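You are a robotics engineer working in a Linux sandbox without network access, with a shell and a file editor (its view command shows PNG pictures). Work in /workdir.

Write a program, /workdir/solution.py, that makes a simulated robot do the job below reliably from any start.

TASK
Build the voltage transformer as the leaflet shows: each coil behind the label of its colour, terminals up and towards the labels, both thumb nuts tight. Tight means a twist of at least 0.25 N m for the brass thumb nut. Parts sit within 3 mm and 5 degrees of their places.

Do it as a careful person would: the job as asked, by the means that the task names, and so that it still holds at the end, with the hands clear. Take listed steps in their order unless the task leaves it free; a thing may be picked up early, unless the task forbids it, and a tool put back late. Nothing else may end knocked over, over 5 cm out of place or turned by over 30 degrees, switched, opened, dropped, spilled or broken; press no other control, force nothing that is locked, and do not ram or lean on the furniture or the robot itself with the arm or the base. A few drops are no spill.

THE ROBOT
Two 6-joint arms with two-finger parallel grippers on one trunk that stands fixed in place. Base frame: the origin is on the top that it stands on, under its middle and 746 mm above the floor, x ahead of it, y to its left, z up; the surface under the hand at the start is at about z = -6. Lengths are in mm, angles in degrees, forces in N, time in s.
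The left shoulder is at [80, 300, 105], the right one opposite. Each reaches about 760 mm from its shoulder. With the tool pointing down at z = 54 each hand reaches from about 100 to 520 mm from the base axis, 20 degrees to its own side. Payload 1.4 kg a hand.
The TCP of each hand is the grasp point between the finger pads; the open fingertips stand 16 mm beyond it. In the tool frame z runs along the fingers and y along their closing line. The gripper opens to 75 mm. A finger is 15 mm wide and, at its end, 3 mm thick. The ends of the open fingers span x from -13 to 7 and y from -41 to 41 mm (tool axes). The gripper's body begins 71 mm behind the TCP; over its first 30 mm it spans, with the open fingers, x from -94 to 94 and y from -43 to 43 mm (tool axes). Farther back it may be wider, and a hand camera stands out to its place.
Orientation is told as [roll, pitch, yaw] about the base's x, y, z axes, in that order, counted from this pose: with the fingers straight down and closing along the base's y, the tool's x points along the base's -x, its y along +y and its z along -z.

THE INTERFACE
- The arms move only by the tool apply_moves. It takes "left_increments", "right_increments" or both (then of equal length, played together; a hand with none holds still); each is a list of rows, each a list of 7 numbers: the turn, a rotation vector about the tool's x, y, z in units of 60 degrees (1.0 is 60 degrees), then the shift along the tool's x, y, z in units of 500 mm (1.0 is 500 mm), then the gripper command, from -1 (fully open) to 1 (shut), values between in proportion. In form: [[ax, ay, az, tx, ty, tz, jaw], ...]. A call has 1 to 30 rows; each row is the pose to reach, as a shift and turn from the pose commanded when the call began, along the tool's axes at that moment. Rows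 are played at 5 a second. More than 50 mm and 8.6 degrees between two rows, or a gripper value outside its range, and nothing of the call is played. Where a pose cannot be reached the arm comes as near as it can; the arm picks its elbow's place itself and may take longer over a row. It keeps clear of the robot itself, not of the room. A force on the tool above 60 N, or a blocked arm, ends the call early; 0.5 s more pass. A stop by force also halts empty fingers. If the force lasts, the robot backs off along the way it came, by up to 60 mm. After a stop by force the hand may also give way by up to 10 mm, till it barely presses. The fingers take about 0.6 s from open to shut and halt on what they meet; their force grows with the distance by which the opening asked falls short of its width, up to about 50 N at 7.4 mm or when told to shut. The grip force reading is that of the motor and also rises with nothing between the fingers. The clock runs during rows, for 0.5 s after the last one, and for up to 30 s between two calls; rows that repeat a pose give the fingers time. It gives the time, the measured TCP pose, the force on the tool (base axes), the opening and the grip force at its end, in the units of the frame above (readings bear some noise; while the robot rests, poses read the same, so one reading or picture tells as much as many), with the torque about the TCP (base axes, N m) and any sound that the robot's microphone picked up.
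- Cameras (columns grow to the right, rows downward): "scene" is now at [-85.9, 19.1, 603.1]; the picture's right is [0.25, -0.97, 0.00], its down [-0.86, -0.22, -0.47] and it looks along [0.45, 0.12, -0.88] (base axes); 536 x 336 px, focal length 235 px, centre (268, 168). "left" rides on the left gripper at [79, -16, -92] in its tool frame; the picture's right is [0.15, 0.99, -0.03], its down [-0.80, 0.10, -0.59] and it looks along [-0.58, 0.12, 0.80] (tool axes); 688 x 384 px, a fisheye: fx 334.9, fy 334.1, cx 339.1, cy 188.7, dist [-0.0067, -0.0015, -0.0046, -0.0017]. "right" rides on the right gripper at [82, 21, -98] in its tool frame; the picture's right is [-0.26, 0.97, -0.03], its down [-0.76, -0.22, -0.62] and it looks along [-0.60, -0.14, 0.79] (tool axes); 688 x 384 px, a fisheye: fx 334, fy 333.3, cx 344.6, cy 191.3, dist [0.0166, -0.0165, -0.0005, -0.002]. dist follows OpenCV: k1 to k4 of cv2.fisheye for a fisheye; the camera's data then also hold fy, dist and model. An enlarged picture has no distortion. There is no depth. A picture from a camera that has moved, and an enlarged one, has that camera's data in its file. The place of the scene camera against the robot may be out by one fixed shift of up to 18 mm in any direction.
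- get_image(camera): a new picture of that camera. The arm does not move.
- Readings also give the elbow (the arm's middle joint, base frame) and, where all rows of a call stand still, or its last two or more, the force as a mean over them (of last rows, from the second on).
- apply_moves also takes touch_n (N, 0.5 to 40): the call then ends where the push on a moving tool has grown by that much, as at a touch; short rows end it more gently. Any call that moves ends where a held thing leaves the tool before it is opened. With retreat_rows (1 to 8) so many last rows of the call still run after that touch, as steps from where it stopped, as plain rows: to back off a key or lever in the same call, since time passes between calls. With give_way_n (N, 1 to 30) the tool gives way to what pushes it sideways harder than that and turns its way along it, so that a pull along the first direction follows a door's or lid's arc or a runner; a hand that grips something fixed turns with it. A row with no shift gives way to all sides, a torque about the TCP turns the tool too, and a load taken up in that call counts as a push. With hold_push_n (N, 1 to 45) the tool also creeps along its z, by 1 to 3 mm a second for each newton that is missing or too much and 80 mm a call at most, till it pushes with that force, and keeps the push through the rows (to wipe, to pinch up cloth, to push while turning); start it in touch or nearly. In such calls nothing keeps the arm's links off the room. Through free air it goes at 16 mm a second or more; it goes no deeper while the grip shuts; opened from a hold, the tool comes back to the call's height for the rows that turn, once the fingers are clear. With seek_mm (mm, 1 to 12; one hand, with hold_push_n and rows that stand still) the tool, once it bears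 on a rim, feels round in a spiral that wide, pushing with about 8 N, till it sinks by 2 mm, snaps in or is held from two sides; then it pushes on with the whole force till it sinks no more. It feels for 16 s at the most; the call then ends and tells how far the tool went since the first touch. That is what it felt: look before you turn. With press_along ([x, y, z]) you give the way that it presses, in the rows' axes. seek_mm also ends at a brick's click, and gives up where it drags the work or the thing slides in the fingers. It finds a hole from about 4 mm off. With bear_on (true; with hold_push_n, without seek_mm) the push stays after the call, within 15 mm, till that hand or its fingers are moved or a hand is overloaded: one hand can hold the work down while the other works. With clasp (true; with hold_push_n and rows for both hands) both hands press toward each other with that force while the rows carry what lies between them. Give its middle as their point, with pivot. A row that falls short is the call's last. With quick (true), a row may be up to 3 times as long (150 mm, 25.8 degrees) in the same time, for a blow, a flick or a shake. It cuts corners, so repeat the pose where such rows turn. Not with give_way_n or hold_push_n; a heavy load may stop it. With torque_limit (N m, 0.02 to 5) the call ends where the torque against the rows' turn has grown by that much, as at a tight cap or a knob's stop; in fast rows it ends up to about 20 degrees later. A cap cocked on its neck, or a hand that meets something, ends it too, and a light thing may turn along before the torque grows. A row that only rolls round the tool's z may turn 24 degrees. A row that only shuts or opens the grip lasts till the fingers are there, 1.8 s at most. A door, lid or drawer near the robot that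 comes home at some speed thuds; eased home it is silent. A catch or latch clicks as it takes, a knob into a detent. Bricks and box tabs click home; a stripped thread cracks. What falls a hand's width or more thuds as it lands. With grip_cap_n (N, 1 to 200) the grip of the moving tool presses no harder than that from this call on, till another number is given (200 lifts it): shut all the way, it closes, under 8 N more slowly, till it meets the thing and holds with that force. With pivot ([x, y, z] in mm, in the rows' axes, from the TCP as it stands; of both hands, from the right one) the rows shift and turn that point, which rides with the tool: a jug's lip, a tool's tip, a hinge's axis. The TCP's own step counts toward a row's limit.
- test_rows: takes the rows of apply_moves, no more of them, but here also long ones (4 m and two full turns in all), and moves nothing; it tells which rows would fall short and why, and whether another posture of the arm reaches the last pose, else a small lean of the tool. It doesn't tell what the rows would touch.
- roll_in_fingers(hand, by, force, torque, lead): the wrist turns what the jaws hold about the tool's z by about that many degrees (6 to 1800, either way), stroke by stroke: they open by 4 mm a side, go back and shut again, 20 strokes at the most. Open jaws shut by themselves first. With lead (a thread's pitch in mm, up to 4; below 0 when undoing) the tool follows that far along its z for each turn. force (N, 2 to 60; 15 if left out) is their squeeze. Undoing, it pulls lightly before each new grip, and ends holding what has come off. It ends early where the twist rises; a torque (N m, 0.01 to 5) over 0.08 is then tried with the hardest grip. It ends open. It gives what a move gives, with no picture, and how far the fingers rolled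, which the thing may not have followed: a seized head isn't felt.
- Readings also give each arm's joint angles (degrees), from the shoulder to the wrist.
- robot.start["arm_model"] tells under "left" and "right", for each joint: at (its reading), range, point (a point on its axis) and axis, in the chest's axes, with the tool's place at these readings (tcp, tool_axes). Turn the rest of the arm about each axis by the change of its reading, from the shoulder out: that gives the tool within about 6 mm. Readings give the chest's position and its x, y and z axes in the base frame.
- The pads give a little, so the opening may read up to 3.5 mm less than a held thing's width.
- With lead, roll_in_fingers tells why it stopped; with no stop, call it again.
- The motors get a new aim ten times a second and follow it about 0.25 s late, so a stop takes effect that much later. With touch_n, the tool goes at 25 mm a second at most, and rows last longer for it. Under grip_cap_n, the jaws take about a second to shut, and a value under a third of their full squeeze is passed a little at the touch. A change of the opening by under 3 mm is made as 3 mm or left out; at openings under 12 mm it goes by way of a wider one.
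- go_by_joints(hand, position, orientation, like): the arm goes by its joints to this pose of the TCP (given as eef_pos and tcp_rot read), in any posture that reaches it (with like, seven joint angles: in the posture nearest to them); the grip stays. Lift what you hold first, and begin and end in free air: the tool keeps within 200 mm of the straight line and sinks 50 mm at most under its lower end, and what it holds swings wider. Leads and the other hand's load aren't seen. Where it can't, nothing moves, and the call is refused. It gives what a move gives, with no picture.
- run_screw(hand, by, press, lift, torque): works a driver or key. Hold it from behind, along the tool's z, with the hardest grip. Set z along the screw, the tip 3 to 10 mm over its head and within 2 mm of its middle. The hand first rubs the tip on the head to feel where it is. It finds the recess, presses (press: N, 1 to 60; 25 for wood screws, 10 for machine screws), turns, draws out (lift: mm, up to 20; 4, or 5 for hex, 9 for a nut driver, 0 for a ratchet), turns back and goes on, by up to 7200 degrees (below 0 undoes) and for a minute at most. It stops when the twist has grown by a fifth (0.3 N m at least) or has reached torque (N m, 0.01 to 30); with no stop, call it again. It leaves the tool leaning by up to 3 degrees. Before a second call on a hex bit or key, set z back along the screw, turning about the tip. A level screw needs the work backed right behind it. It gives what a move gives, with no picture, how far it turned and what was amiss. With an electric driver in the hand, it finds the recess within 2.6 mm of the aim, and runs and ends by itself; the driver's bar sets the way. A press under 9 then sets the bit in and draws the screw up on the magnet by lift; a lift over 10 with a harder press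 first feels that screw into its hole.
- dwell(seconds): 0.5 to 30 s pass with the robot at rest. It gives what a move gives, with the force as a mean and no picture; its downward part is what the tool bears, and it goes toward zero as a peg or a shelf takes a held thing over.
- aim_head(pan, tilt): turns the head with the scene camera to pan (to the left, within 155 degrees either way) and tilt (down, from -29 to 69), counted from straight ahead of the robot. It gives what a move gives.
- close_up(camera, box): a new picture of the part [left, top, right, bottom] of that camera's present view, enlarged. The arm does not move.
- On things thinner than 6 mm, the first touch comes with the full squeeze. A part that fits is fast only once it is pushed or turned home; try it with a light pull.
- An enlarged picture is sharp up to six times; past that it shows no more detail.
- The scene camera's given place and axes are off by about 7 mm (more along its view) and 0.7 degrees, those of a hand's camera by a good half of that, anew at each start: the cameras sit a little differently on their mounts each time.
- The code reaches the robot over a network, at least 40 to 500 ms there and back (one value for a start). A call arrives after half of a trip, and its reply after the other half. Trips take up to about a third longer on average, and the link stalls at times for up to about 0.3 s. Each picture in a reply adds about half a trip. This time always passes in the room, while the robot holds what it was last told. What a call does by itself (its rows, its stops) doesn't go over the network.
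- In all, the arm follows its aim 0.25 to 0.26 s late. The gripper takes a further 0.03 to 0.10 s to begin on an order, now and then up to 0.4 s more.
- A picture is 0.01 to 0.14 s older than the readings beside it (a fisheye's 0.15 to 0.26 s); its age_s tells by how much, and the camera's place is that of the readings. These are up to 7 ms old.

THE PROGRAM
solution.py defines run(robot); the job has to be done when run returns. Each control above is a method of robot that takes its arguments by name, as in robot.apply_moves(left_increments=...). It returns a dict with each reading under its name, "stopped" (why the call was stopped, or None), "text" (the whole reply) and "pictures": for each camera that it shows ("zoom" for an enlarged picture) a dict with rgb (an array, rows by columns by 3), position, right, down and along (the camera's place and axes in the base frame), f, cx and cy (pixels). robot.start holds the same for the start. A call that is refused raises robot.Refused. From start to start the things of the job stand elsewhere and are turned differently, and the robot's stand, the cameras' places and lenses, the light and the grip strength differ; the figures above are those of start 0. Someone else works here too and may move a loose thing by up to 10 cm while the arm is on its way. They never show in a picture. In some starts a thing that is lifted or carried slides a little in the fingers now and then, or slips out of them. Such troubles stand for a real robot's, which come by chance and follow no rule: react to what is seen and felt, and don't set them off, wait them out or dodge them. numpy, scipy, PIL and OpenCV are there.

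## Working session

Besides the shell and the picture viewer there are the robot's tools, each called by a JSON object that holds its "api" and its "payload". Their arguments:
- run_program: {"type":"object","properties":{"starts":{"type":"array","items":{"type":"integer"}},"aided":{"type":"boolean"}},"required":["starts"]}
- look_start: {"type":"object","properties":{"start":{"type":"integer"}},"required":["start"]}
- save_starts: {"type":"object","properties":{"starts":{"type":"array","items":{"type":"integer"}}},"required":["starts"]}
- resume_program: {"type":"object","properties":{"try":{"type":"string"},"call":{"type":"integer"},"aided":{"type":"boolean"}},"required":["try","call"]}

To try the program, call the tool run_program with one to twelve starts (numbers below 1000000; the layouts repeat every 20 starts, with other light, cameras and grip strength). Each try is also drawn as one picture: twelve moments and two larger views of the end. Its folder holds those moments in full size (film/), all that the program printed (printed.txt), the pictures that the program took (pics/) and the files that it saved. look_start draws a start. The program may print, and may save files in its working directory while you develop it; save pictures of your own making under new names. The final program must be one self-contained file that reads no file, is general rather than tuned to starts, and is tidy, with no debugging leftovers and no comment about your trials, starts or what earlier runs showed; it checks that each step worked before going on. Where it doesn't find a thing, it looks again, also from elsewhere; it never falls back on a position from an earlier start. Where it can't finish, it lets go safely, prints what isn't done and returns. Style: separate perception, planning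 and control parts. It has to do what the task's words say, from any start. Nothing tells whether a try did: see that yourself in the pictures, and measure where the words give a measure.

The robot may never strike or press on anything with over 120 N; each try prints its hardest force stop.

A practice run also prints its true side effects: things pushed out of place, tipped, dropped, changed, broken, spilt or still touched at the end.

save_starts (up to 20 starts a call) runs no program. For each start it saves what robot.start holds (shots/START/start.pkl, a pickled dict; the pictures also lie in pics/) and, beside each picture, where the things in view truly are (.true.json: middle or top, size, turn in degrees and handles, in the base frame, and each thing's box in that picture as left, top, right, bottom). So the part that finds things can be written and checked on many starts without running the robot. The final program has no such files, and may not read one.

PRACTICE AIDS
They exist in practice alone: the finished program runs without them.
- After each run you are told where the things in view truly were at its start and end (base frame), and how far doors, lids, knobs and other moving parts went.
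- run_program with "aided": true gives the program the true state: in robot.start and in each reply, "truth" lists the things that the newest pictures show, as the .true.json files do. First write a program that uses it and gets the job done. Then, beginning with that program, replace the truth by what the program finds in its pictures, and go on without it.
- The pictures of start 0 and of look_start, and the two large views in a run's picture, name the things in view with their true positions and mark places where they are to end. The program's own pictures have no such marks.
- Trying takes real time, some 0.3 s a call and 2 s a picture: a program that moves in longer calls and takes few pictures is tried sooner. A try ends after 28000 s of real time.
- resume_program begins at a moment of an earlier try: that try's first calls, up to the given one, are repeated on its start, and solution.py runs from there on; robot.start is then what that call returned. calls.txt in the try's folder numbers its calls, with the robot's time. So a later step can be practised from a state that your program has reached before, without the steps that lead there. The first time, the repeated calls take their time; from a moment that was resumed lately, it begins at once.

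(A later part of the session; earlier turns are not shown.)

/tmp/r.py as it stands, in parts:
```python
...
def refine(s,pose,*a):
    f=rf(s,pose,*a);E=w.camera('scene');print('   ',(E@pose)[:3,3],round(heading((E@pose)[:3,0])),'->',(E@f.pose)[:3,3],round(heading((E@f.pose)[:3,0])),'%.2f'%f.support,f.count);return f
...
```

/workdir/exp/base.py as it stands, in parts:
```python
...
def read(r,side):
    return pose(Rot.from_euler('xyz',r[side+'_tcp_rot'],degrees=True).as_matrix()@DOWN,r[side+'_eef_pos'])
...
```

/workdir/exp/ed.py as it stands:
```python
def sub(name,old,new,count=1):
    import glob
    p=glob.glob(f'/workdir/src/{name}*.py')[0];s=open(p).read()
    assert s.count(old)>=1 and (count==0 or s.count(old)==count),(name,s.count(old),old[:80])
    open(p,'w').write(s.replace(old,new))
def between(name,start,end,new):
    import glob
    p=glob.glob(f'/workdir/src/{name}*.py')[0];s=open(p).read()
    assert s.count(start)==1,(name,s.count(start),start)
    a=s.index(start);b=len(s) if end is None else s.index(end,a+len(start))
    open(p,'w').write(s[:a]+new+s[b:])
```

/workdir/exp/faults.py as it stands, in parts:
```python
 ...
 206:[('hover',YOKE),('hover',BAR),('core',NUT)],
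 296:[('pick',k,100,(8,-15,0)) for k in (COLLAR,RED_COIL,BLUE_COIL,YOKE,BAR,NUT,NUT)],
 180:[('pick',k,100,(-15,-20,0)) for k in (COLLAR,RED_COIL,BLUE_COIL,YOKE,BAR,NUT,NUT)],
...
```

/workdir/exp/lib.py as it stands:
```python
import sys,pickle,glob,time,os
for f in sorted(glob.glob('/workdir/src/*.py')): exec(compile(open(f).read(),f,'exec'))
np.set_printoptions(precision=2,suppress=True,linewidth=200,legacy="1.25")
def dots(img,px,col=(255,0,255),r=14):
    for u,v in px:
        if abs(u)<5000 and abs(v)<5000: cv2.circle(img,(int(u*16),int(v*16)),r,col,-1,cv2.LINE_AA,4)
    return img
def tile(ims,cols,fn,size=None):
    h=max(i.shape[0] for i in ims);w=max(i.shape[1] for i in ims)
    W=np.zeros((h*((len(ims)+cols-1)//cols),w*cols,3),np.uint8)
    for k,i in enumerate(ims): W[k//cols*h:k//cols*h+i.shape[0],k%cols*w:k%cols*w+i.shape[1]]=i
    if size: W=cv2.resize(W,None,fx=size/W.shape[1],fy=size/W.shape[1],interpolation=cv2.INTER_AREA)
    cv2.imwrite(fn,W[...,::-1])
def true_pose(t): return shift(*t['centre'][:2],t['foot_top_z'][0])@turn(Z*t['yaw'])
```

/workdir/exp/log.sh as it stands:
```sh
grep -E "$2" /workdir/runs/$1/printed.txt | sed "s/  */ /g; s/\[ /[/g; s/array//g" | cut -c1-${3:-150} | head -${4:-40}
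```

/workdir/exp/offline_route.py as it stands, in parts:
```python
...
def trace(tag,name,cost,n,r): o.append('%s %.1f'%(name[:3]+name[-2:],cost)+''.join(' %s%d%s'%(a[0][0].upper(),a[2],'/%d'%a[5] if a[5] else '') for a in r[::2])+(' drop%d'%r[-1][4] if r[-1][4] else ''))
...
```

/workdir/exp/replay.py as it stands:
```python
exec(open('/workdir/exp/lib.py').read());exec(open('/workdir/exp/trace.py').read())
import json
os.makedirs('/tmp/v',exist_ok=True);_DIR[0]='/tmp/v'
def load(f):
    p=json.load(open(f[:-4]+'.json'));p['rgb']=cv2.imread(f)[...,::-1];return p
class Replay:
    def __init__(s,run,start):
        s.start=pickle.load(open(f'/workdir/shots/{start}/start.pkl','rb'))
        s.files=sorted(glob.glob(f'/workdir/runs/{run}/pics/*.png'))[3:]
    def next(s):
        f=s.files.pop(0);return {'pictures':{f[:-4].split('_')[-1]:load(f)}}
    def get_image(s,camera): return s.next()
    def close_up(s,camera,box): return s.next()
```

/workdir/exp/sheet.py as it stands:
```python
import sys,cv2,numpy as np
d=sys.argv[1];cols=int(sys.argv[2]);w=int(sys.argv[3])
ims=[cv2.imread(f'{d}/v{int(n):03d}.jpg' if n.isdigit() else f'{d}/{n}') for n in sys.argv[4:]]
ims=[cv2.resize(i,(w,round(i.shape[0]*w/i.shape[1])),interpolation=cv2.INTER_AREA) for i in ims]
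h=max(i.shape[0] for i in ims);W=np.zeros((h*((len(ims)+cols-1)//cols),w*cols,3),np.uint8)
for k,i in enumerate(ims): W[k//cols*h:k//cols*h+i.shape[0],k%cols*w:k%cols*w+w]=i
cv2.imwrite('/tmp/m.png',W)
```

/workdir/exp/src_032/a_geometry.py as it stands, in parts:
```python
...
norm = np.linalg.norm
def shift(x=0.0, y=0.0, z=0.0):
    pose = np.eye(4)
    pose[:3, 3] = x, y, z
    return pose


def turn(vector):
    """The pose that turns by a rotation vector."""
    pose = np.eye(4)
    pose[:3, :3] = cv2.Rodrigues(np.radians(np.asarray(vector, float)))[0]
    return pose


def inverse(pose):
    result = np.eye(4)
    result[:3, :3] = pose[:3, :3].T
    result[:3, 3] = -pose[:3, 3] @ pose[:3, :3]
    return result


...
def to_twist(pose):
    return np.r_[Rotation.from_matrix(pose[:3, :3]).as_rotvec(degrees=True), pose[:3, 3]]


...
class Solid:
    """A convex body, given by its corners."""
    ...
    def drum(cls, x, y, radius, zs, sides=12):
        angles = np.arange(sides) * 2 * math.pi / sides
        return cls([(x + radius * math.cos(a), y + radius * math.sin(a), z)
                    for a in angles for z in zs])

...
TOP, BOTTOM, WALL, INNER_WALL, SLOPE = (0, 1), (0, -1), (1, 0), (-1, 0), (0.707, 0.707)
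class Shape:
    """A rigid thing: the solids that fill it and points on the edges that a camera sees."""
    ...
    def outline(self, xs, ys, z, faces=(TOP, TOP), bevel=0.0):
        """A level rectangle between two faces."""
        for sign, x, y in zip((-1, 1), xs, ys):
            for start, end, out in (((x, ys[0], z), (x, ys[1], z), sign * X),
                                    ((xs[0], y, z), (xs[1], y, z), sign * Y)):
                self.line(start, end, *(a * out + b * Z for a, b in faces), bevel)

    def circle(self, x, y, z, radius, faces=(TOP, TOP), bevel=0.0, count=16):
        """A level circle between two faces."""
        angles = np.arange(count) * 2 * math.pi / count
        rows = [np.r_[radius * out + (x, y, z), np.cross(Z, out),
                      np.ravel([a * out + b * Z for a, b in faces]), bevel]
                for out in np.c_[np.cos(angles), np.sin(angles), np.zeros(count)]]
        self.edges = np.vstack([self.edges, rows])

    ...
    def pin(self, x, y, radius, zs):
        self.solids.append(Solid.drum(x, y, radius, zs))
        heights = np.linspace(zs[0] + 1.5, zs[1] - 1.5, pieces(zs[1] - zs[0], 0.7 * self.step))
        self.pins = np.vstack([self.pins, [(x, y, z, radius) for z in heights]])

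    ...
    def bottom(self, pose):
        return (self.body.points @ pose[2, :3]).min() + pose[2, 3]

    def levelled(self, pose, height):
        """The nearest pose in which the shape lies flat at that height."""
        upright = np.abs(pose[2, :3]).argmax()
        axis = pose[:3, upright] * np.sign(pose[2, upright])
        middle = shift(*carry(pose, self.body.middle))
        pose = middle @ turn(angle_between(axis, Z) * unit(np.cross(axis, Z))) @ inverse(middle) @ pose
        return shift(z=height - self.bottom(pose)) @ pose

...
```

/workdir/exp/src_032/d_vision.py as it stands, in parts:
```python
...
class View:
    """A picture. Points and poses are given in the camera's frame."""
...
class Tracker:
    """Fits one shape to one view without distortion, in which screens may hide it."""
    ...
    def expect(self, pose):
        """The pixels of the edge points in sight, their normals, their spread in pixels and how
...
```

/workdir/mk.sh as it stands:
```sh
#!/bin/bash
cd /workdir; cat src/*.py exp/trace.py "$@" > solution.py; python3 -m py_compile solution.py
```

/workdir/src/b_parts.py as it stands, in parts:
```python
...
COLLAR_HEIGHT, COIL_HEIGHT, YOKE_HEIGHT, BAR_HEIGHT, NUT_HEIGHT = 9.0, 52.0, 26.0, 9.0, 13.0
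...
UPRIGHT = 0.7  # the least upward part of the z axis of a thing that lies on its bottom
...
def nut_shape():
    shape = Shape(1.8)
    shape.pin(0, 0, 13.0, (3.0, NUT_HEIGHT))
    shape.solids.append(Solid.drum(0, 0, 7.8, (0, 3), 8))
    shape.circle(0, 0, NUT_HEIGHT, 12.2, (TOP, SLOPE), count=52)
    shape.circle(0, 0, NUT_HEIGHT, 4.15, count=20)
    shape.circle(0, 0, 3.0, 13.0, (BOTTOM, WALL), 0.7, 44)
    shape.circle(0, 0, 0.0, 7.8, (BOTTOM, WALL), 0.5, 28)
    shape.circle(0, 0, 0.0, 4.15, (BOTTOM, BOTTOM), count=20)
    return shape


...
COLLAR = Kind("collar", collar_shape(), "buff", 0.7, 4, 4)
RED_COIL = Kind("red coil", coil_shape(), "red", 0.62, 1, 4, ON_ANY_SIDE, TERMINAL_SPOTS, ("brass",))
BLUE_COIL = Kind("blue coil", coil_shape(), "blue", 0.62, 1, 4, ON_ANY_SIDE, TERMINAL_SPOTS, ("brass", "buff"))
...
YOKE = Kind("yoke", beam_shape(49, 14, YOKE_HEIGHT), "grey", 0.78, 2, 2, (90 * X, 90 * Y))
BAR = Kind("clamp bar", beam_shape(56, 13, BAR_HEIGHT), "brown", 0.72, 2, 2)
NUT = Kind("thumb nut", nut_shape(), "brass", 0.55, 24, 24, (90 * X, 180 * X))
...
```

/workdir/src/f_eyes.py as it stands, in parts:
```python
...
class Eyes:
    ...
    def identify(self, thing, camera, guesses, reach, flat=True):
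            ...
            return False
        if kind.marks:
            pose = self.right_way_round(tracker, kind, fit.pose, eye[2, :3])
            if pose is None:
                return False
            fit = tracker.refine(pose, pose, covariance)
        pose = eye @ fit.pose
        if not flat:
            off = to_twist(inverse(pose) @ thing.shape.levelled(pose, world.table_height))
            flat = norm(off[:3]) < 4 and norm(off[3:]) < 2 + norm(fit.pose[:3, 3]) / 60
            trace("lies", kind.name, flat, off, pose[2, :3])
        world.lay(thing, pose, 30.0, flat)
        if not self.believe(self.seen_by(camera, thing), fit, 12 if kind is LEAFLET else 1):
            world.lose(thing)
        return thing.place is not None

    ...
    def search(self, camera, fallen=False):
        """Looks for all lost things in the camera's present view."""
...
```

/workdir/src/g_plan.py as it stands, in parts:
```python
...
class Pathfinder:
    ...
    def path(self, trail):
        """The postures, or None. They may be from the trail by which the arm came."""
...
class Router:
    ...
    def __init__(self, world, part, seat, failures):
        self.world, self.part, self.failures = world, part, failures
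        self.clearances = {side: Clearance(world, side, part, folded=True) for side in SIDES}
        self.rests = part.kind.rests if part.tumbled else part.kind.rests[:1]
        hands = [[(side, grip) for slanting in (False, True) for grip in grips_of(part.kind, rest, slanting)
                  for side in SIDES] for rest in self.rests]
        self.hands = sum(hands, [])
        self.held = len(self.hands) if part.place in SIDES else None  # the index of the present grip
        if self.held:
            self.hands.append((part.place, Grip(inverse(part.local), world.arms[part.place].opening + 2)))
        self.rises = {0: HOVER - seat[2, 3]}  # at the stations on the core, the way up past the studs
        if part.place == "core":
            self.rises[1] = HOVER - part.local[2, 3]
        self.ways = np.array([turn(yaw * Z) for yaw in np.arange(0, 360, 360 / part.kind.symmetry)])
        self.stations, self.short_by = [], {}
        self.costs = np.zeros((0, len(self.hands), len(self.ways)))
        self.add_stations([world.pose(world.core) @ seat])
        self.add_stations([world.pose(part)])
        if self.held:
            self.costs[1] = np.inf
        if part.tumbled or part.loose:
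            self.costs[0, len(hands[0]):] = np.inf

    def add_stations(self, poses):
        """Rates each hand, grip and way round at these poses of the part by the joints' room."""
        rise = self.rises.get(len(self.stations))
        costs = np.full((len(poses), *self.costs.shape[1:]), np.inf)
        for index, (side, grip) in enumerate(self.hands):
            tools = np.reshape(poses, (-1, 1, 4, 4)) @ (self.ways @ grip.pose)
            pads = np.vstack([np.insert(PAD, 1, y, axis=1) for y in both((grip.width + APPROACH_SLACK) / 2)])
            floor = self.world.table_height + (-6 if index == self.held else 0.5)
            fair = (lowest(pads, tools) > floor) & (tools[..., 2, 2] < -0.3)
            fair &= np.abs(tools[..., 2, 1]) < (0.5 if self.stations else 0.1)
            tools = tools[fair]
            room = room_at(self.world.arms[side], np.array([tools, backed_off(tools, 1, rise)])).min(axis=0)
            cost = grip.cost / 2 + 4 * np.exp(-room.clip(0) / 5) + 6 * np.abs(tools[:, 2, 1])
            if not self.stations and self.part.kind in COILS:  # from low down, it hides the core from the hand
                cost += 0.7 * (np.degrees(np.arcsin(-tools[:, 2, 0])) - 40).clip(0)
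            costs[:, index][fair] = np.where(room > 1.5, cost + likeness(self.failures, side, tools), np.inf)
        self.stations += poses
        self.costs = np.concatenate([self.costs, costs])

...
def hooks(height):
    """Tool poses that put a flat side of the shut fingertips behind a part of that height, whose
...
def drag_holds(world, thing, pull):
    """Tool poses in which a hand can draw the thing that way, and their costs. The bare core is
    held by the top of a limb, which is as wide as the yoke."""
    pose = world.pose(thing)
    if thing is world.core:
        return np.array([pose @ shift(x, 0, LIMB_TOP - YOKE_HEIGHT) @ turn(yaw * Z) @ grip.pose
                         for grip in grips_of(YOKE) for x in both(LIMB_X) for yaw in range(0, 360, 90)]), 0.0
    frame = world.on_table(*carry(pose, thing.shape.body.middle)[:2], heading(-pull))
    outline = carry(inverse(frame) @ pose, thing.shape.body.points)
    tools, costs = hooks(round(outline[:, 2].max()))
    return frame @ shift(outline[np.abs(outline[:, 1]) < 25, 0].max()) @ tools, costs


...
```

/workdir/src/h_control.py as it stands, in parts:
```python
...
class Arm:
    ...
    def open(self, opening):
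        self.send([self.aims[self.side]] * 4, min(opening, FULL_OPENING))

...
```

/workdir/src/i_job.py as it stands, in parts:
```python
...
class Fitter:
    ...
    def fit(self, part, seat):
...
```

```bash
cd /workdir && exp/log.sh 041_start21 "Setback|SLIP|FAULT|TRUTH|EXC|Stopped|built|clear|drag " 130 90 | uniq -c | tail -42
```

```text
      1 FAULT pick collar
      1 TRUTH [([283.0, 148.0, -4.0], -67.0, [-8.0, 1.0]), ([383.0, -39.0, -4.0], 179.0, [-8.0, 1.0])]
      1 Setback in fitting the collar: dropped on purpose
      1 Setback in fitting the collar: the collar isn't where it was
      1 FAULT pick blue coil
      1 TRUTH [([441.0, -204.0, 23.0], 104.0, [-8.0, 54.0])]
      1 Setback in fitting the blue coil: dropped on purpose
      1 FAULT pick red coil
      1 TRUTH [([469.0, 150.0, 20.0], 85.0, [-8.0, 48.0])]
      1 Setback in fitting the red coil: dropped on purpose
      1 FAULT pick yoke
      1 TRUTH [([86.0, -52.0, 5.0], 98.0, [-8.0, 18.0])]
      1 Setback in fitting the yoke: dropped on purpose
      1 FAULT pick clamp bar
      1 TRUTH [([535.0, -422.0, -4.0], -56.0, [-8.0, 1.0])]
      1 Setback in fitting the clamp bar: dropped on purpose
      1 FAULT pick thumb nut
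      1 TRUTH [([487.0, 242.0, -2.0], -149.0, [-8.0, 5.0]), ([290.0, -372.0, -2.0], 41.0, [-8.0, 5.0])]
      1 Setback in fitting the thumb nut: dropped on purpose
      1 FAULT pick thumb nut
      1 TRUTH []
      1 Setback in fitting the thumb nut: dropped on purpose
      1 900s drag left [604.8 258.19 12.22] [-56.61 -19.88 0. ] [-12.86 50.67 -24.1 -48.64 13.74 -60.54]
      6 Setback in fitting the thumb nut: it gets no further
      1 2166s drag left [347.47 259.26 13.4 ] [-24.7 -54.68 0. ] [-10.62 19.04 20.82 -38.56 -0.22 -13.64]
      1 Setback in fitting the thumb nut: the thumb nut isn't where it was
      1 Setback in fitting the thumb nut: it gets no further
      1 The transformer is built and both thumb nuts are tight.
```

```bash
cd /workdir && grep -A60 Traceback runs/041_start26/printed.txt | tail -n +36 | cut -c1-160 | head -12; echo; grep -A2000 "FAULT pick thumb" runs/041_start26/printed.txt | grep -E "Setback|FAULT|TRUTH|route|lies|identify thumb" | sed "s/  */ /g; s/array//g" | cut -c1-140 | head; echo == 38; grep -A2000 "1141s route" runs/041_start38/printed.txt | grep -vE "miss" | sed "s/  */ /g; s/array//g" | cut -c1-330 | sed -n 8,22p; echo == 21;  grep -A3000 "900s drag" runs/041_start21/printed.txt | grep -E "route|lies|Setback" | sed "s/  */ /g; s/array//g" | cut -c1-230 | head -16
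```

```text
                   ~~~~~^^^^^^^^^^^^^^^^^^^^^^^^^^^^
  File "solution.py", line 1761, in hooks
    tools.append(shift(1 + 6 * ease - beside[:, 0].min(), -beside[:, 1].mean(), z) @ lean)
                                      ~~~~~~~~~~~~~~~~^^
    return umr_minimum(a, axis, None, out, keepdims, initial, where)
ValueError: zero-size array to reduction operation minimum which has no identity
                                                                                                                                                                
EXCEPTION

FAULT pick thumb nut
FAULT no tilt
TRUTH [([222.0, 271.0, 2.0], 139.0, [-5.0, 8.0]), ([248.0, -382.0, 2.0], -133.0, [-5.0, 8.0])]
Setback in fitting the thumb nut: dropped on purpose
 [280] identify thumb nut scene sup 0.89 n 108 col 0.92 d [0. 0. 0. 0. 0. 0.]
588s lies thumb nut True [-0.37 0.5 -0. -0.11 -0.08 -5.63] [-0.01 -0.01 -1. ]
 [282] identify thumb nut right sup 0.84 n 108 col 0.97 d [0. 0. 0. 0. 0. 0.]
594s lies thumb nut False [ -0.77 -0.97 -0. 0.29 -0.23 -10.7 ] [ 0.02 -0.01 -1. ]
== 38
FAULT pick thumb nut
NOTE 850 left hand out of reach, approached as far as the arm can: row 11 (row 11: the arm would meet the other arm; short by 6.0 mm and 0.0 degrees)
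Setback in fitting the thumb nut: the arm doesn't get there
NOTE 851 left hand out of reach, approached as far as the arm can: row 1 (row 1: the arm would meet the other arm; short by 31.0 mm and 2.0 degrees)
Setback in fitting the thumb nut: the arm doesn't get there
NOTE 852 left hand out of reach, approached as far as the arm can: row 1 (row 1: the arm would meet the other arm; short by 30.0 mm and 2.0 degrees)
Setback in fitting the thumb nut: the arm doesn't get there
NOTE 853 left hand out of reach, approached as far as the arm can: row 1 (row 1: the arm would meet the other arm; short by 29.0 mm and 2.0 degrees)
Setback in fitting the thumb nut: the arm doesn't get there
NOTE 854 left hand out of reach, approached as far as the arm can: row 1 (row 1: the arm would meet the other arm; short by 33.0 mm and 2.0 degrees)
Setback in fitting the thumb nut: the arm doesn't get there
NOTE 855 left hand out of reach, approached as far as the arm can: row 1 (row 1: the arm would meet the other arm; short by 32.0 mm and 2.0 degrees)
Setback in fitting the thumb nut: the arm doesn't get there
NOTE 856 left hand out of reach, approached as far as the arm can: row 1 (row 1: the arm would meet the other arm; short by 30.0 mm and 2.0 degrees)
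Setback in fitting the thumb nut: the arm doesn't get there
== 21
923s route thumb nut 5.8 446 [('left', ([542., 240.]), -46, 2.3, 0, -13), ('left', ([303., 166.]), -46, 0.9, 0, -13), ('left', ([303., 166.]), 54, 0.8, 0, 0), ('left', ([ 184., -130.]), 54, 1.9, 0, 0)]
941s route thumb nut 3.2 161 [('left', ([303., 166.]), -45, 0.5, 0, -13), ('left', ([303., 166.]), 54, 0.8, 0, 0), ('left', ([ 184., -130.]), 54, 1.9, 0, 0)]
955s lies thumb nut True [-0. -0.13 0. -1.58 -0. -0. ] [-1. -0. -0.]
956s route thumb nut 2.6 55 [('left', ([303., 168.]), 54, 0.8, 0, 0), ('left', ([ 184., -130.]), 54, 1.9, 0, 0)]
981s route thumb nut 2.6 567 [('left', ([277., 54.]), 54, 0.1, 0, 0), ('left', ([277., 54.]), 54, 0.7, 0, 0), ('left', ([ 184., -130.]), 54, 1.9, 0, 0)]
1001s lies thumb nut True [-0. 0.41 -0. -0.83 0. 0.01] [-1. 0. 0.01]
1002s route thumb nut 2.5 51 [('left', ([276., 54.]), 54, 0.7, 0, 0), ('left', ([ 184., -130.]), 54, 1.9, 0, 0)]
1026s route thumb nut 2.6 567 [('left', ([277., 54.]), 54, 0.1, 0, 0), ('left', ([277., 54.]), 54, 0.7, 0, 0), ('left', ([ 184., -130.]), 54, 1.9, 0, 0)]
1037s lies thumb nut True [-0. 0.28 -0. -0.51 0. 0. ] [-1. 0. 0.]
1038s route thumb nut 2.5 51 [('left', ([275., 54.]), 54, 0.7, 0, 0), ('left', ([ 184., -130.]), 54, 1.9, 0, 0)]
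1056s route thumb nut 2.6 566 [('left', ([277., 54.]), 54, 0.1, 0, 0), ('left', ([277., 54.]), 54, 0.7, 0, 0), ('left', ([ 184., -130.]), 54, 1.9, 0, 0)]
1066s lies thumb nut True [ 0. 0.24 0. -0.42 -0. 0. ] [-1. -0. 0.]
1066s route thumb nut 2.5 51 [('left', ([277., 54.]), 54, 0.7, 0, 0), ('left', ([ 184., -130.]), 54, 1.9, 0, 0)]
1083s route thumb nut 2.6 567 [('left', ([277., 54.]), 54, 0.1, 0, 0), ('left', ([277., 54.]), 54, 0.7, 0, 0), ('left', ([ 184., -130.]), 54, 1.9, 0, 0)]
1093s lies thumb nut True [-0. 0.2 -0. -0.09 0. 0. ] [-1. 0. 0.]
Setback in fitting the thumb nut: it gets no further
```

```bash
cd /workdir && python3 exp/sheet.py runs/041_start26 3 420 280 281 282 && ls runs/041_start26/pics | tail -8
```

```text
510_zoom.json
510_zoom.png
511_scene.json
511_scene.png
513_zoom.json
513_zoom.png
514_zoom.json
514_zoom.png
```

View /tmp/m.png

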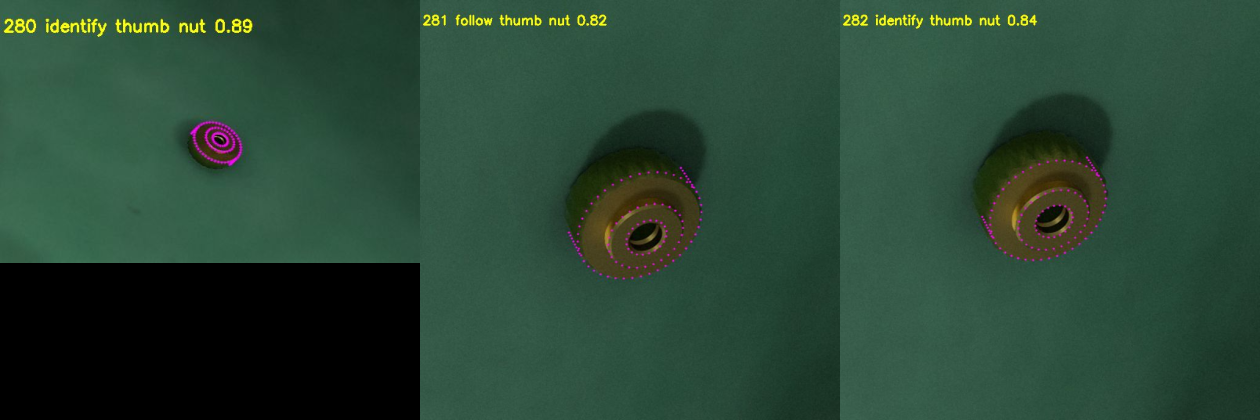

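```bash
cd /workdir && grep -h "^Setback" runs/03[2-9]_*/printed.txt runs/04*_*/printed.txt -H | grep -v "on purpose" | sed 's/runs\///; s/\/printed.txt:Setback in [a-z ]*:/ /; s/stopped in row.*limit.*/FORCE/; s/thumb nut\|red coil\|blue coil\|collar\|yoke\|clamp bar/X/g' | sort -u | awk '{r=$1;$1="";a[$0]=a[$0]" "r} END{for(k in a) print k":"a[k]}' | sed 's/_start/\//g' | cut -c1-420; grep -l "would meet" runs/03[2-9]_*/printed.txt runs/04*_*/printed.txt | while read f; do echo $f $(grep -c "^NOTE.*would meet" $f); done | grep -v " 0$"
```

```text
 the arm has no clear path: 032/12 035/47 039/1 040/12 040/7 041/3 041/38 041/7
 the X is nowhere to be seen: 040/1 040/20 040/3
 the X isn't where it was: 032/12 032/14 032/16 032/19 035/40 039/18 039/4 039/56 039/6 040/15 040/20 040/5 041/1 041/21 041/38
 the fingers missed their hold: 041/38
 the labels can't be seen: 035/56
 that is out of the arm's reach: 039/1 039/18 040/1
 FORCE: 039/1 040/4
 no hand gets at the X: 041/3
 the left camera can't see the core: 032/5
 the X doesn't go on: 032/3 039/1
 it gets no further: 032/16 041/21
 the X slipped out of the fingers: 032/5 032/9 035/40 035/48 039/4 040/5 040/7
 the arm doesn't get there: 041/1 041/38
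 the core isn't where it was: 032/12 040/12
 the X has no way to its seat: 039/20 039/4 039/7
 it can't be seen how the X sits in the fingers: 032/13 032/16 035/40 035/42 039/20 039/56 039/7 040/13 041/3
runs/041_start1/printed.txt 1
runs/041_start38/printed.txt 11
```

```bash
cd /workdir && grep -B3 "^NOTE.*would meet" runs/041_start1/printed.txt | sed "s/  */ /g; s/array//g" | cut -c1-260; echo; for r in 040_start13 041_start3 039_start56 039_start20 039_start7; do grep -B3 "can't be seen how" runs/$r/printed.txt | grep inspect | sed "s/  */ /g; s/^/$r/" | cut -c1-130; done; echo; grep -B6 -A8 "core isn't where" runs/040_start12/printed.txt | sed "s/  */ /g; s/array//g" | cut -c1-130
```

```text
884s dragging [ -1.25 -20.86 -0.64] [-0.9, 4.4, -0.5]
886s dragging [ -4.53 -26.09 -1.05] [0.9, 11.0, 4.2]
889s dragging [ -5.34 -26.92 0.44] [2.2, 14.9, 4.1]
NOTE 745 right hand out of reach, approached as far as the arm can: row 12 (row 12: the arm would meet the robot's body; short by 4.0 mm and 1.0 degrees)

040_start13 [212] inspect yoke left sup 0.53 n 87 col 0.79 d [-0.16 6.3 -1.75 0.93 0.24 0.57]
040_start13 [213] inspect yoke left sup 0.60 n 128 col 0.50 d [ -1.28 -1.8 0.12 -2.46 -4.17 -12.69]
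041_start3 [149] inspect blue coil right sup 0.43 n 106 col 0.05 d [-1.84 -0.6 -0.32 0.24 -0.28 -2.12]
041_start3 [150] inspect blue coil right sup 0.58 n 123 col 0.39 d [27.78 -3.72 10.13 -0.5 27.02 25.95]
039_start56 [205] inspect yoke right sup 0.33 n 108 col 0.93 d [-0.16 0.51 -0.06 -0.24 0.51 2.02]
039_start56 [206] inspect yoke right sup 0.40 n 108 col 0.93 d [-3.31 0.01 0.27 -3.22 0.68 4.72]

 miss [ 0.06 -0.01 -0.03 0.28 -0.09 0.39] chi 0
 [35] follow yoke scene sup 0.96 n 188 col 0.85 d [-0.21 0.18 -0.03 -0.23 -0.05 -0.3 ]
 miss [-0.21 0.18 -0.03 -0.23 -0.05 -0.3 ] chi 1
66s drag left [590.74 30.24 88.38] [-55.7 22.3 0. ] [ -29.39 34.62 2.64 -102.04 10.74 5.13]
68s travel lag [ 2.52 -0.46 -1.26]
 [36] follow core left sup 0.41 n 117 col 0.52 d [ -0.35 -2.37 -0.96 7.64 -14.4 21.15]
Setback in fitting the collar: the core isn't where it was
71s travel lag [ 1.44 -0.92 -4.24]
72s resync [ 2.14 0.98 -0.74] None
 [37] follow red coil scene sup 0.87 n 230 col 0.80 d [-0.01 -0.06 -0.03 0.1 -0. 0.37]
 miss [-0.01 -0.06 -0.03 0.1 -0. 0.37] chi 0
 [38] follow blue coil scene sup 0.93 n 270 col 0.84 d [ 0.02 0.04 -0.02 0.62 0.32 0.34]
 miss [ 0.02 0.04 -0.02 0.62 0.32 0.34] chi 0
 [39] follow collar scene sup 0.98 n 192 col 0.82 d [-0.13 -0.02 -0.04 0.21 -0.11 0.52]
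 miss [-0.13 -0.02 -0.04 0.21 -0.11 0.52] chi 0
```

```bash
cd /workdir && python3 - <<'E'
import sys; sys.path.insert(0,'exp')
from ed import *
sub('g_','''        self.hands = sum(hands, [])
''','''        self.hands = hands[0] + (sum(hands, []) if part.tumbled else [])
        self.proper = len(hands[0])  # the first so many grips take the part only while it is upright
''')
sub('g_','self.costs[0, len(hands[0]):] = np.inf','self.costs[0, self.proper:] = np.inf')
sub('g_','''        for index, (side, grip) in enumerate(self.hands):
            tools = np.reshape(poses, (-1, 1, 4, 4)) @ (self.ways @ grip.pose)
''','''        stations = np.reshape(poses, (-1, 1, 4, 4))
        for index, (side, grip) in enumerate(self.hands):
            tools = stations @ (self.ways @ grip.pose)
''')
sub('g_','''            tools = tools[fair]
''','''            fair &= (stations[..., 2, 2] > UPRIGHT) | (index >= self.proper)
            tools = tools[fair]
''')
sub('g_','hooks(round(outline[:, 2].max()))','hooks(round(max(outline[:, 2].max(), COLLAR_HEIGHT)))')
sub('f_','''            off = to_twist(inverse(pose) @ thing.shape.levelled(pose, world.table_height))
            flat = norm(off[:3]) < 4 and norm(off[3:]) < 2 + norm(fit.pose[:3, 3]) / 60
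            trace("lies", kind.name, flat, off, pose[2, :3])
''','''            tilt = norm(to_twist(inverse(pose) @ thing.shape.levelled(pose, 0))[:3])
            height = thing.shape.bottom(pose) - world.table_height
            flat = tilt < 4 and height < 2 + norm(fit.pose[:3, 3]) / 60
            trace("lies", kind.name, flat, tilt, height, pose[2, :3])
''')
sub('b_','''    shape.circle(0, 0, 3.0, 13.0, (BOTTOM, WALL), 0.7, 44)
''','''    shape.circle(0, 0, NUT_HEIGHT - 0.8, 13.0, (BOTTOM, BOTTOM), count=44)
    shape.circle(0, 0, 3.0, 13.0, (BOTTOM, WALL), 0.7, 44)
''')
E
cat > /tmp/t.py <<'E'
exec(open('/workdir/exp/replay.py').read())
cp=sorted(glob.glob('runs/041_start26/cp_*'))[-1]
ims=[]
for n in ('514',):
    v=View(load(f'runs/041_start26/pics/{n}_zoom.png'))
    pose=inverse(v.told_pose)@shift(248,-382,8)@turn(180*X)
    tr=Tracker(v,NUT.shape)
    cov=np.diag([10,10,10,30,30,30])**2.
    for p in tr.search([pose],30,1):
        f=tr.refine(p,p,cov,[3,3,2,2,1.4,1,.6,.3,.15,0,0]);print(f.support,f.count,norm(f.pose[:3,3]),(v.told_pose@f.pose)[:3,3])
        ims.append(dots(v.rgb.astype(np.uint8)[...,::-1].copy(),tr.expect(f.pose)[0]))
    e=NUT.shape.edges;NUT.shape.edges=e[np.abs(e[:,2]-12.2)>.01]
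    f=tr.refine(f.pose,f.pose,cov,[1,.6,.3,.15,0,0]);print(f.support,f.count,norm(f.pose[:3,3]))
cv2.imwrite('/tmp/m.png',ims[0][150:-150,150:-150])
E
python3 /tmp/t.py
```

```text
0.6946564885496184 131 235.32198810500427 [ 244.46 -373.52    8.66]
0.7870370370370371 108 237.16017881138694
```

View /tmp/m.png

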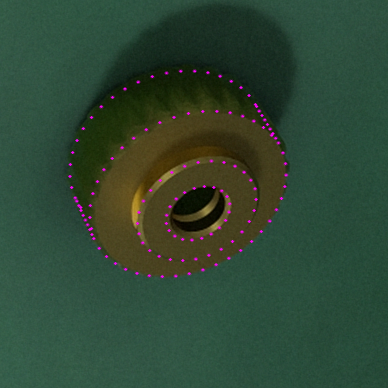

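```bash
cd /workdir && cat > /tmp/t.py <<'E'
exec(open('/workdir/exp/replay.py').read())
def mk(rt,zt,rb,bb,ro,bo,hb):
    s=Shape(1.8);s.pin(0,0,13.,(3.,13.));s.solids.append(Solid.drum(0,0,7.8,(0,3),8))
    s.circle(0,0,13,12.2,(TOP,SLOPE),count=52);s.circle(0,0,13,4.15,count=20)
    if rt: s.circle(0,0,zt,rt,(BOTTOM,BOTTOM),0.4,count=44)
    s.circle(0,0,hb,rb,(BOTTOM,WALL),bb,44);s.circle(0,0,0,ro,(BOTTOM,WALL),bo,28);s.circle(0,0,0,4.15,(BOTTOM,BOTTOM),count=20);return s
cov=np.diag([10,10,10,30,30,30])**2.
V=[]
for n in ('513','514'):
    v=View(load(f'runs/041_start26/pics/{n}_zoom.png'));tr=Tracker(v,NUT.shape)
    p=tr.search([inverse(v.told_pose)@shift(245,-374,8)@turn(180*X)],20,1)[0]
    V.append((v,tr.refine(p,p,cov,[3,3,2,2,1.4,1,.6,.3,.15,0,0]).pose))
R=[]
for a in itertools.product((13,13.3),(12,12.6),(13,13.4,13.8),(.7,),(7.8,8.1,8.4),(.5,.7),(3,)):
    s=mk(*a);F=[Tracker(v,s).refine(p,p,cov,[1,.6,.3,.15,0,0]) for v,p in V]
    R.append((round(np.mean([f.support for f in F]),2),a,[round(norm(f.pose[:3,3]),1) for f in F]))
for r in sorted(R,reverse=True)[:8]:print(r)
E
python3 /tmp/t.py
```

```text
(0.88, (13.3, 12.6, 13.8, 0.7, 8.4, 0.7, 3), [243.5, 244.1])
(0.88, (13.3, 12.6, 13.8, 0.7, 8.4, 0.5, 3), [243.5, 244.0])
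(0.88, (13.3, 12.6, 13.8, 0.7, 8.1, 0.7, 3), [243.2, 244.3])
(0.88, (13.3, 12.6, 13.4, 0.7, 8.4, 0.7, 3), [242.8, 244.4])
(0.88, (13.3, 12.6, 13.4, 0.7, 8.1, 0.7, 3), [239.5, 244.8])
(0.88, (13.3, 12.6, 13.4, 0.7, 8.1, 0.5, 3), [239.1, 243.1])
(0.88, (13.3, 12.6, 13.4, 0.7, 7.8, 0.7, 3), [242.4, 242.1])
(0.88, (13.3, 12.6, 13.4, 0.7, 7.8, 0.5, 3), [242.4, 242.2])
```

```bash
cd /workdir && python3 - <<'E'
import sys; sys.path.insert(0,'exp')
from ed import *
sub('b_','shape.circle(0, 0, NUT_HEIGHT - 0.8, 13.0, (BOTTOM, BOTTOM), count=44)','shape.circle(0, 0, NUT_HEIGHT - 0.4, 13.1, (BOTTOM, BOTTOM), 0.5, 44)')
s=open('/workdir/exp/faults.py').read()
s=s.replace(" 296:[('pick',k,100,(8,-15,0)) for k in (COLLAR,RED_COIL,BLUE_COIL,YOKE,BAR,NUT,NUT)],"," 296:[('pick',k,70,(8,-15,0)) for k in (RED_COIL,BLUE_COIL,NUT)],")
open('/workdir/exp/faults.py','w').write(s)
E
./mk.sh exp/faults.py; cp -r src exp/src_042
```

```text
(no output)
```

{"api": "run_program", "payload": {"starts": [26,21,6,20,38], "aided": true}}

```text
start 26: the program ran to its end; ended at 1242 s after 786 calls; force stops 0; side effects: none; picture: runs/042_start26/film.png
truly, at the start (base frame, mm): transformer core middle [215.0, 43.0, 70.0], turned 2.0 degrees; pressboard collar middle [170.0, 185.0, 0.0], turned 156.0 degrees; red coil middle [320.0, 159.0, 26.0], turned -118.0 degrees; pressboard collar middle [391.0, 38.0, 0.0], turned -158.0 degrees; blue coil middle [329.0, -185.0, 26.0], turned -91.0 degrees; iron yoke middle [418.0, 290.0, 8.0], turned 67.0 degrees; clamp bar middle [223.0, -265.0, 0.0], turned 122.0 degrees; brass thumb nut middle [222.0, 271.0, 2.0], turned 139.0 degrees; brass thumb nut middle [292.0, -375.0, 2.0], turned -21.0 degrees; transformer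 leaflet middle [607.0, 103.0, 128.0], turned -90.0 degrees
truly, at the end (base frame, mm): transformer core middle [215.0, 43.0, 70.0], turned 2.0 degrees; pressboard collar middle [180.0, 42.0, 39.0], turned -88.0 degrees; red coil middle [180.0, 41.0, 74.0], turned 2.0 degrees; pressboard collar middle [249.0, 45.0, 39.0], turned -177.0 degrees; blue coil middle [250.0, 45.0, 74.0], turned 2.0 degrees; iron yoke middle [216.0, 42.0, 110.0], turned 2.0 degrees; clamp bar middle [216.0, 43.0, 128.0], turned -178.0 degrees; brass thumb nut middle [180.0, 42.0, 139.0], turned 101.0 degrees; brass thumb nut middle [250.0, 44.0, 139.0], turned -13.0 degrees
                                                                                                                                                                                                                                                                                                                                                                                                                                                                                                                                                                                                                                                                                                                                                                                                                                                                                                                                                                                                                                                                                                                                                                                                                                                                                                                                                                                                                                                                                                                                                                                                                                                                                                                                                                                                     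                                                                                                                                                                                                                                                                                                                                                                                                                                                                                                                                                                                                                                                                                                                                                                                             .

start 21: the program ran to its end; ended at 853 s after 616 calls; force stops 0; side effects: none; picture: runs/042_start21/film.png
truly, at the start (base frame, mm): transformer core middle [180.0, -166.0, 67.0], turned 85.0 degrees; pressboard collar middle [283.0, 148.0, -4.0], turned -67.0 degrees; red coil middle [430.0, 58.0, 23.0], turned -110.0 degrees; pressboard collar middle [382.0, -49.0, -4.0], turned 175.0 degrees; blue coil middle [424.0, -181.0, 23.0], turned 110.0 degrees; iron yoke middle [91.0, -67.0, 5.0], turned 97.0 degrees; clamp bar middle [540.0, -415.0, -4.0], turned -34.0 degrees; brass thumb nut middle [413.0, 225.0, -2.0], turned -115.0 degrees; brass thumb nut middle [290.0, -372.0, -2.0], turned 41.0 degrees; transformer leaflet middle [590.0, -112.0, 124.0], turned -88.0 degrees
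truly, at the end (base frame, mm): transformer core middle [180.0, -166.0, 67.0], turned 85.0 degrees; pressboard collar middle [177.0, -201.0, 35.0], turned -5.0 degrees; red coil middle [177.0, -200.0, 71.0], turned 85.0 degrees; pressboard collar middle [183.0, -131.0, 35.0], turned 84.0 degrees; blue coil middle [183.0, -131.0, 71.0], turned 85.0 degrees; iron yoke middle [70.0, -39.0, 5.0], turned 78.0 degrees; clamp bar middle [540.0, -415.0, -4.0], turned -34.0 degrees; brass thumb nut middle [413.0, 225.0, -2.0], turned -115.0 degrees; brass thumb nut middle [290.0, -372.0, -2.0], turned 41.0 degrees
                                                                                                                                                                                                                                                                                                                                                                                                                                                                                                                                                                                                                                                                                                                                                                                                                                                                                                                                                                                                                                                                                                                                                                                                                                                                                                                                                                                                                                                                                                                                                                                                                                                                                                                                                                                                                                                       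                                                                                                                                                                                                                                                                                                                                                                                                                                                                                                                                                                                                                                                                                                                                           .

start 6: the program ran to its end; ended at 1660 s after 888 calls; force stops 0; side effects: none; picture: runs/042_start6/film.png
truly, at the start (base frame, mm): transformer core middle [215.0, 43.0, 70.0], turned 2.0 degrees; pressboard collar middle [170.0, 185.0, 0.0], turned 156.0 degrees; red coil middle [320.0, 159.0, 26.0], turned -118.0 degrees; pressboard collar middle [391.0, 38.0, 0.0], turned -158.0 degrees; blue coil middle [329.0, -185.0, 26.0], turned -91.0 degrees; iron yoke middle [418.0, 290.0, 8.0], turned 67.0 degrees; clamp bar middle [223.0, -265.0, 0.0], turned 122.0 degrees; brass thumb nut middle [222.0, 271.0, 2.0], turned 139.0 degrees; brass thumb nut middle [292.0, -375.0, 2.0], turned -21.0 degrees; transformer leaflet middle [607.0, 103.0, 128.0], turned -90.0 degrees
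truly, at the end (base frame, mm): transformer core middle [215.0, 44.0, 70.0], turned 1.0 degrees; pressboard collar middle [180.0, 43.0, 39.0], turned -178.0 degrees; red coil middle [181.0, 44.0, 74.0], turned 1.0 degrees; pressboard collar middle [250.0, 45.0, 39.0], turned -178.0 degrees; blue coil middle [250.0, 45.0, 74.0], turned 1.0 degrees; iron yoke middle [215.0, 44.0, 110.0], turned 1.0 degrees; clamp bar middle [215.0, 44.0, 128.0], turned -179.0 degrees; brass thumb nut middle [250.0, 45.0, 139.0], turned 79.0 degrees; brass thumb nut middle [180.0, 43.0, 139.0], turned 4.0 degrees
                                                                                                                                                                                                                                                                                                                                                                                                                                                                                                                                                                                                                                                                                                                                                                                                                                                                                                                                                                                                                                                                                                                                                                                                                                                                                                                                                                                                                                                                                                                                                                                                                                                                                                                                                                                                                                                                   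                                                                                                                                                                                                                                                                                                                                                                                                                                                                                                                                                                                                                                                                                                                               .

start 20: the program ran to its end; ended at 1294 s after 793 calls; force stops 0; side effects: none; picture: runs/042_start20/film.png
truly, at the start (base frame, mm): transformer core middle [281.0, 62.0, 69.0], turned 142.0 degrees; pressboard collar middle [575.0, 327.0, -1.0], turned -91.0 degrees; red coil middle [143.0, -97.0, 25.0], turned -111.0 degrees; pressboard collar middle [87.0, 101.0, -1.0], turned -153.0 degrees; blue coil middle [454.0, 105.0, 25.0], turned -15.0 degrees; iron yoke middle [441.0, 237.0, 7.0], turned -80.0 degrees; clamp bar middle [-2.0, 163.0, -1.0], turned -172.0 degrees; brass thumb nut middle [330.0, 165.0, 1.0], turned 63.0 degrees; brass thumb nut middle [55.0, -106.0, 1.0], turned 36.0 degrees; transformer leaflet middle [483.0, -96.0, 127.0], turned -141.0 degrees
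truly, at the end (base frame, mm): transformer core middle [281.0, 63.0, 69.0], turned 142.0 degrees; pressboard collar middle [254.0, 84.0, 38.0], turned -128.0 degrees; red coil middle [309.0, 41.0, 73.0], turned 142.0 degrees; pressboard collar middle [309.0, 41.0, 38.0], turned -38.0 degrees; blue coil middle [254.0, 84.0, 73.0], turned 141.0 degrees; iron yoke middle [281.0, 63.0, 109.0], turned -38.0 degrees; clamp bar middle [282.0, 62.0, 127.0], turned -39.0 degrees; brass thumb nut middle [254.0, 84.0, 138.0], turned 30.0 degrees; brass thumb nut middle [308.0, 41.0, 138.0], turned 112.0 degrees; transformer leaflet middle [491.0, -108.0, 127.0], turned -144.0 degrees
                                                                                                                                                                                                                                                                                                                                                                                                                                                                                                                                                                                                                                                                                                                                                                                                                                                                                                                                                                                                                                                                                                                                                                                                                                                                                                                                                                                                                                                                                                                                                                                                                                                                                                                                                                                 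                                                                                                                                                                                                                                                                                                                                                                                                                                                                                                                                                                                                                                                                                                                                                                                                                 .

start 38: the program ran to its end; ended at 1238 s after 1049 calls; force stops 0; side effects: wv red is still touched; picture: runs/042_start38/film.png
truly, at the start (base frame, mm): transformer core middle [296.0, 215.0, 65.0], turned -177.0 degrees; pressboard collar middle [199.0, 354.0, -5.0], turned -34.0 degrees; red coil middle [291.0, 47.0, 21.0], turned -91.0 degrees; pressboard collar middle [379.0, -14.0, -5.0], turned 156.0 degrees; blue coil middle [455.0, 204.0, 21.0], turned -106.0 degrees; iron yoke middle [365.0, 488.0, 3.0], turned -83.0 degrees; clamp bar middle [199.0, -173.0, -5.0], turned -4.0 degrees; brass thumb nut middle [490.0, 376.0, -3.0], turned -38.0 degrees; brass thumb nut middle [291.0, -125.0, -3.0], turned 163.0 degrees; transformer leaflet middle [637.0, 232.0, 123.0], turned -99.0 degrees
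truly, at the end (base frame, mm): transformer core middle [297.0, 213.0, 65.0], turned -178.0 degrees; pressboard collar middle [263.0, 211.0, 34.0], turned -88.0 degrees; red coil middle [326.0, 215.0, 178.0], turned -88.0 degrees; pressboard collar middle [333.0, 215.0, 34.0], turned -88.0 degrees; blue coil middle [455.0, 204.0, 21.0], turned -106.0 degrees; iron yoke middle [365.0, 488.0, 3.0], turned -83.0 degrees; clamp bar middle [199.0, -173.0, -5.0], turned -4.0 degrees; brass thumb nut middle [291.0, -125.0, -3.0], turned 163.0 degrees; transformer leaflet middle [637.0, 232.0, 123.0], turned -99.0 degrees
                                                                                                                                                                                                                                                                                                                                                                                                                                                                                                                                                                                                                                                                                                                                                                                                                                                                                                                                                                                                                                                                                                                                                                                                                                                                                                                                                                                                                                                                                                                                                                                                                                                                                                                                                                                                                                              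                                                                                                                                                                                                                                                                                                                                                                                                                                                                                                                                                                                                                                                                                                                                          .
EXCEPTION
```

```bash
cd /workdir && grep -A3000 "FAULT pick red" runs/042_start38/printed.txt | grep -E "Setback|SLIP|FAULT|TRUTH|route|EXC|Stopped|built|clear|drag |lies|votes" | sed "s/  */ /g; s/array//g" | cut -c1-170 | uniq | head -30; grep -A60 Traceback runs/042_start38/printed.txt | grep -v "~\|\^" | tail -16 | cut -c1-150;  echo == 21; grep -A3000 "FAULT pick yoke" runs/042_start21/printed.txt | grep -E "Setback|SLIP|FAULT|TRUTH|route|EXC|Stopped|built|clear|drag |lies|NOTE" | sed "s/  */ /g; s/array//g" | cut -c1-170 | uniq | head -14
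```

```text
FAULT pick red coil
TRUTH [([279.0, 15.0, 18.0], -98.0, [-10.0, 46.0])]
Setback in fitting the red coil: dropped on purpose
 votes [ 0. -0.5 -1. -0.5 0. 0. 0. 0. ]
 votes [ 0. -1. -1. -0.75 0. 0. 0. 0. ]
 votes [ 0.25 -0.5 -1. 0. 0. 0. 0. 0. ]
 votes [ 0. -0.5 -0.62 -0.25 0. 0. 0. 0. ]
 votes [ 0. 0. 0. 0. -1. -1. -1. -1.]
298s lies red coil True 0.1476794995469042 -0.33833079731100124 [-0. -1. -0.]
331s route red coil 2.1 905 [('left', ([262., 22.]), 0, 0.1, 0, -90), ('left', ([173., -16.]), 0, 0.1, 0, -90), ('left', ([173., -16.]), 48, 0.6, 0, 0), ('left', ([200., 
364s route red coil 2.0 319 [('left', ([173., -16.]), 0, 0.1, 0, -90), ('left', ([173., -16.]), 48, 0.6, 0, 0), ('left', ([200., 0.]), 48, 0.5, 0, 0), ('left', ([200., 0.
 votes [ 1. -0.5 -1. -1. 0. 0. 0. 0. ]
385s lies red coil True 0.11100934201478173 -1.0073944830926171 [-0. 1. 0.]
 votes [-0.5 -1. -1. -1. 0. 0. 0. 0. ]
402s lies red coil True 0.8125092541960521 -0.984517125241192 [ 0. -1. 0.01]
412s route red coil 1.8 102 [('left', ([173., -16.]), 48, 0.6, 0, 0), ('left', ([200., 0.]), 48, 0.5, 0, 0), ('left', ([200., 0.]), 24, 0.2, 0, 0), ('left', ([333., 220.]
435s route red coil 0.8 26 [('left', ([200., 0.]), 49, 0.1, 0, 0), ('left', ([200., 0.]), 24, 0.2, 0, 0), ('left', ([333., 220.]), 24, 0.5, 0, 0)]
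 votes [-1. -1. -1. -1.]
 votes [ 0. -0.88 -0.62 -1. ]
457s lies red coil False 12.228964708927622 0.43296161065236216 [-0.21 -0. 0.98]
 votes [-1. -1. -1. -1.]
475s route red coil 0.7 6 [('left', ([200., -2.]), 24, 0.2, 0, 0), ('left', ([333., 219.]), 24, 0.5, 0, 0)]
491s route red coil 0.3 1 [('left', ([333., 220.]), 24, 0.3, 0, 0)]
Setback in fitting the red coil: the red coil sticks
579s route red coil 1.9 1 [('left', ([333., 220.]), 27, 1.9, 0, 0)]
Setback in fitting the red coil: the red coil sticks
663s route red coil 3.4 1 [('left', ([333., 220.]), 32, 3.4, 0, 3)]
Setback in fitting the red coil: the red coil sticks
739s route red coil 4.5 1 [('left', ([334., 220.]), 38, 4.5, 0, 4)]
Setback in fitting the red coil: the red coil sticks
    try: _run(_Counted(robot))
  File "solution.py", line 2573, in _run
    _plan[:]=_PLANS.get(round(robot.start['truth'][0]['centre'][0]),[]);_plain(robot)
  File "solution.py", line 2479, in run
    fitter.stand_clear()
  File "solution.py", line 2464, in stand_clear
    self.set_down(part, Router(self.world, part, np.eye(4), []).resting_place())
  File "solution.py", line 1613, in __init__
    self.add_stations([world.pose(world.core) @ seat])
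  File "solution.py", line 917, in pose
    return self.frame(thing) @ thing.local
  File "solution.py", line 914, in frame
    return self.pose(self.core) if thing.place == "core" else self.arms[thing.place].tool
KeyError: None
                                                                                                                                                      
EXCEPTION
== 21
FAULT pick yoke
TRUTH [([70.0, -39.0, 5.0], 78.0, [-8.0, 18.0])]
Setback in fitting the yoke: dropped on purpose
780s lies yoke True 0.5002759501320827 -2.5393524311175444 [0.01 0.01 1. ]
788s lies yoke True 0.16504874861871424 -0.26253542606664304 [ 0. -0. 1.]
Setback in fitting the yoke: no hand gets at the yoke
Stopped, as fitting the yoke failed. Not fitted: thumb nut, thumb nut, clamp bar, yoke.
```

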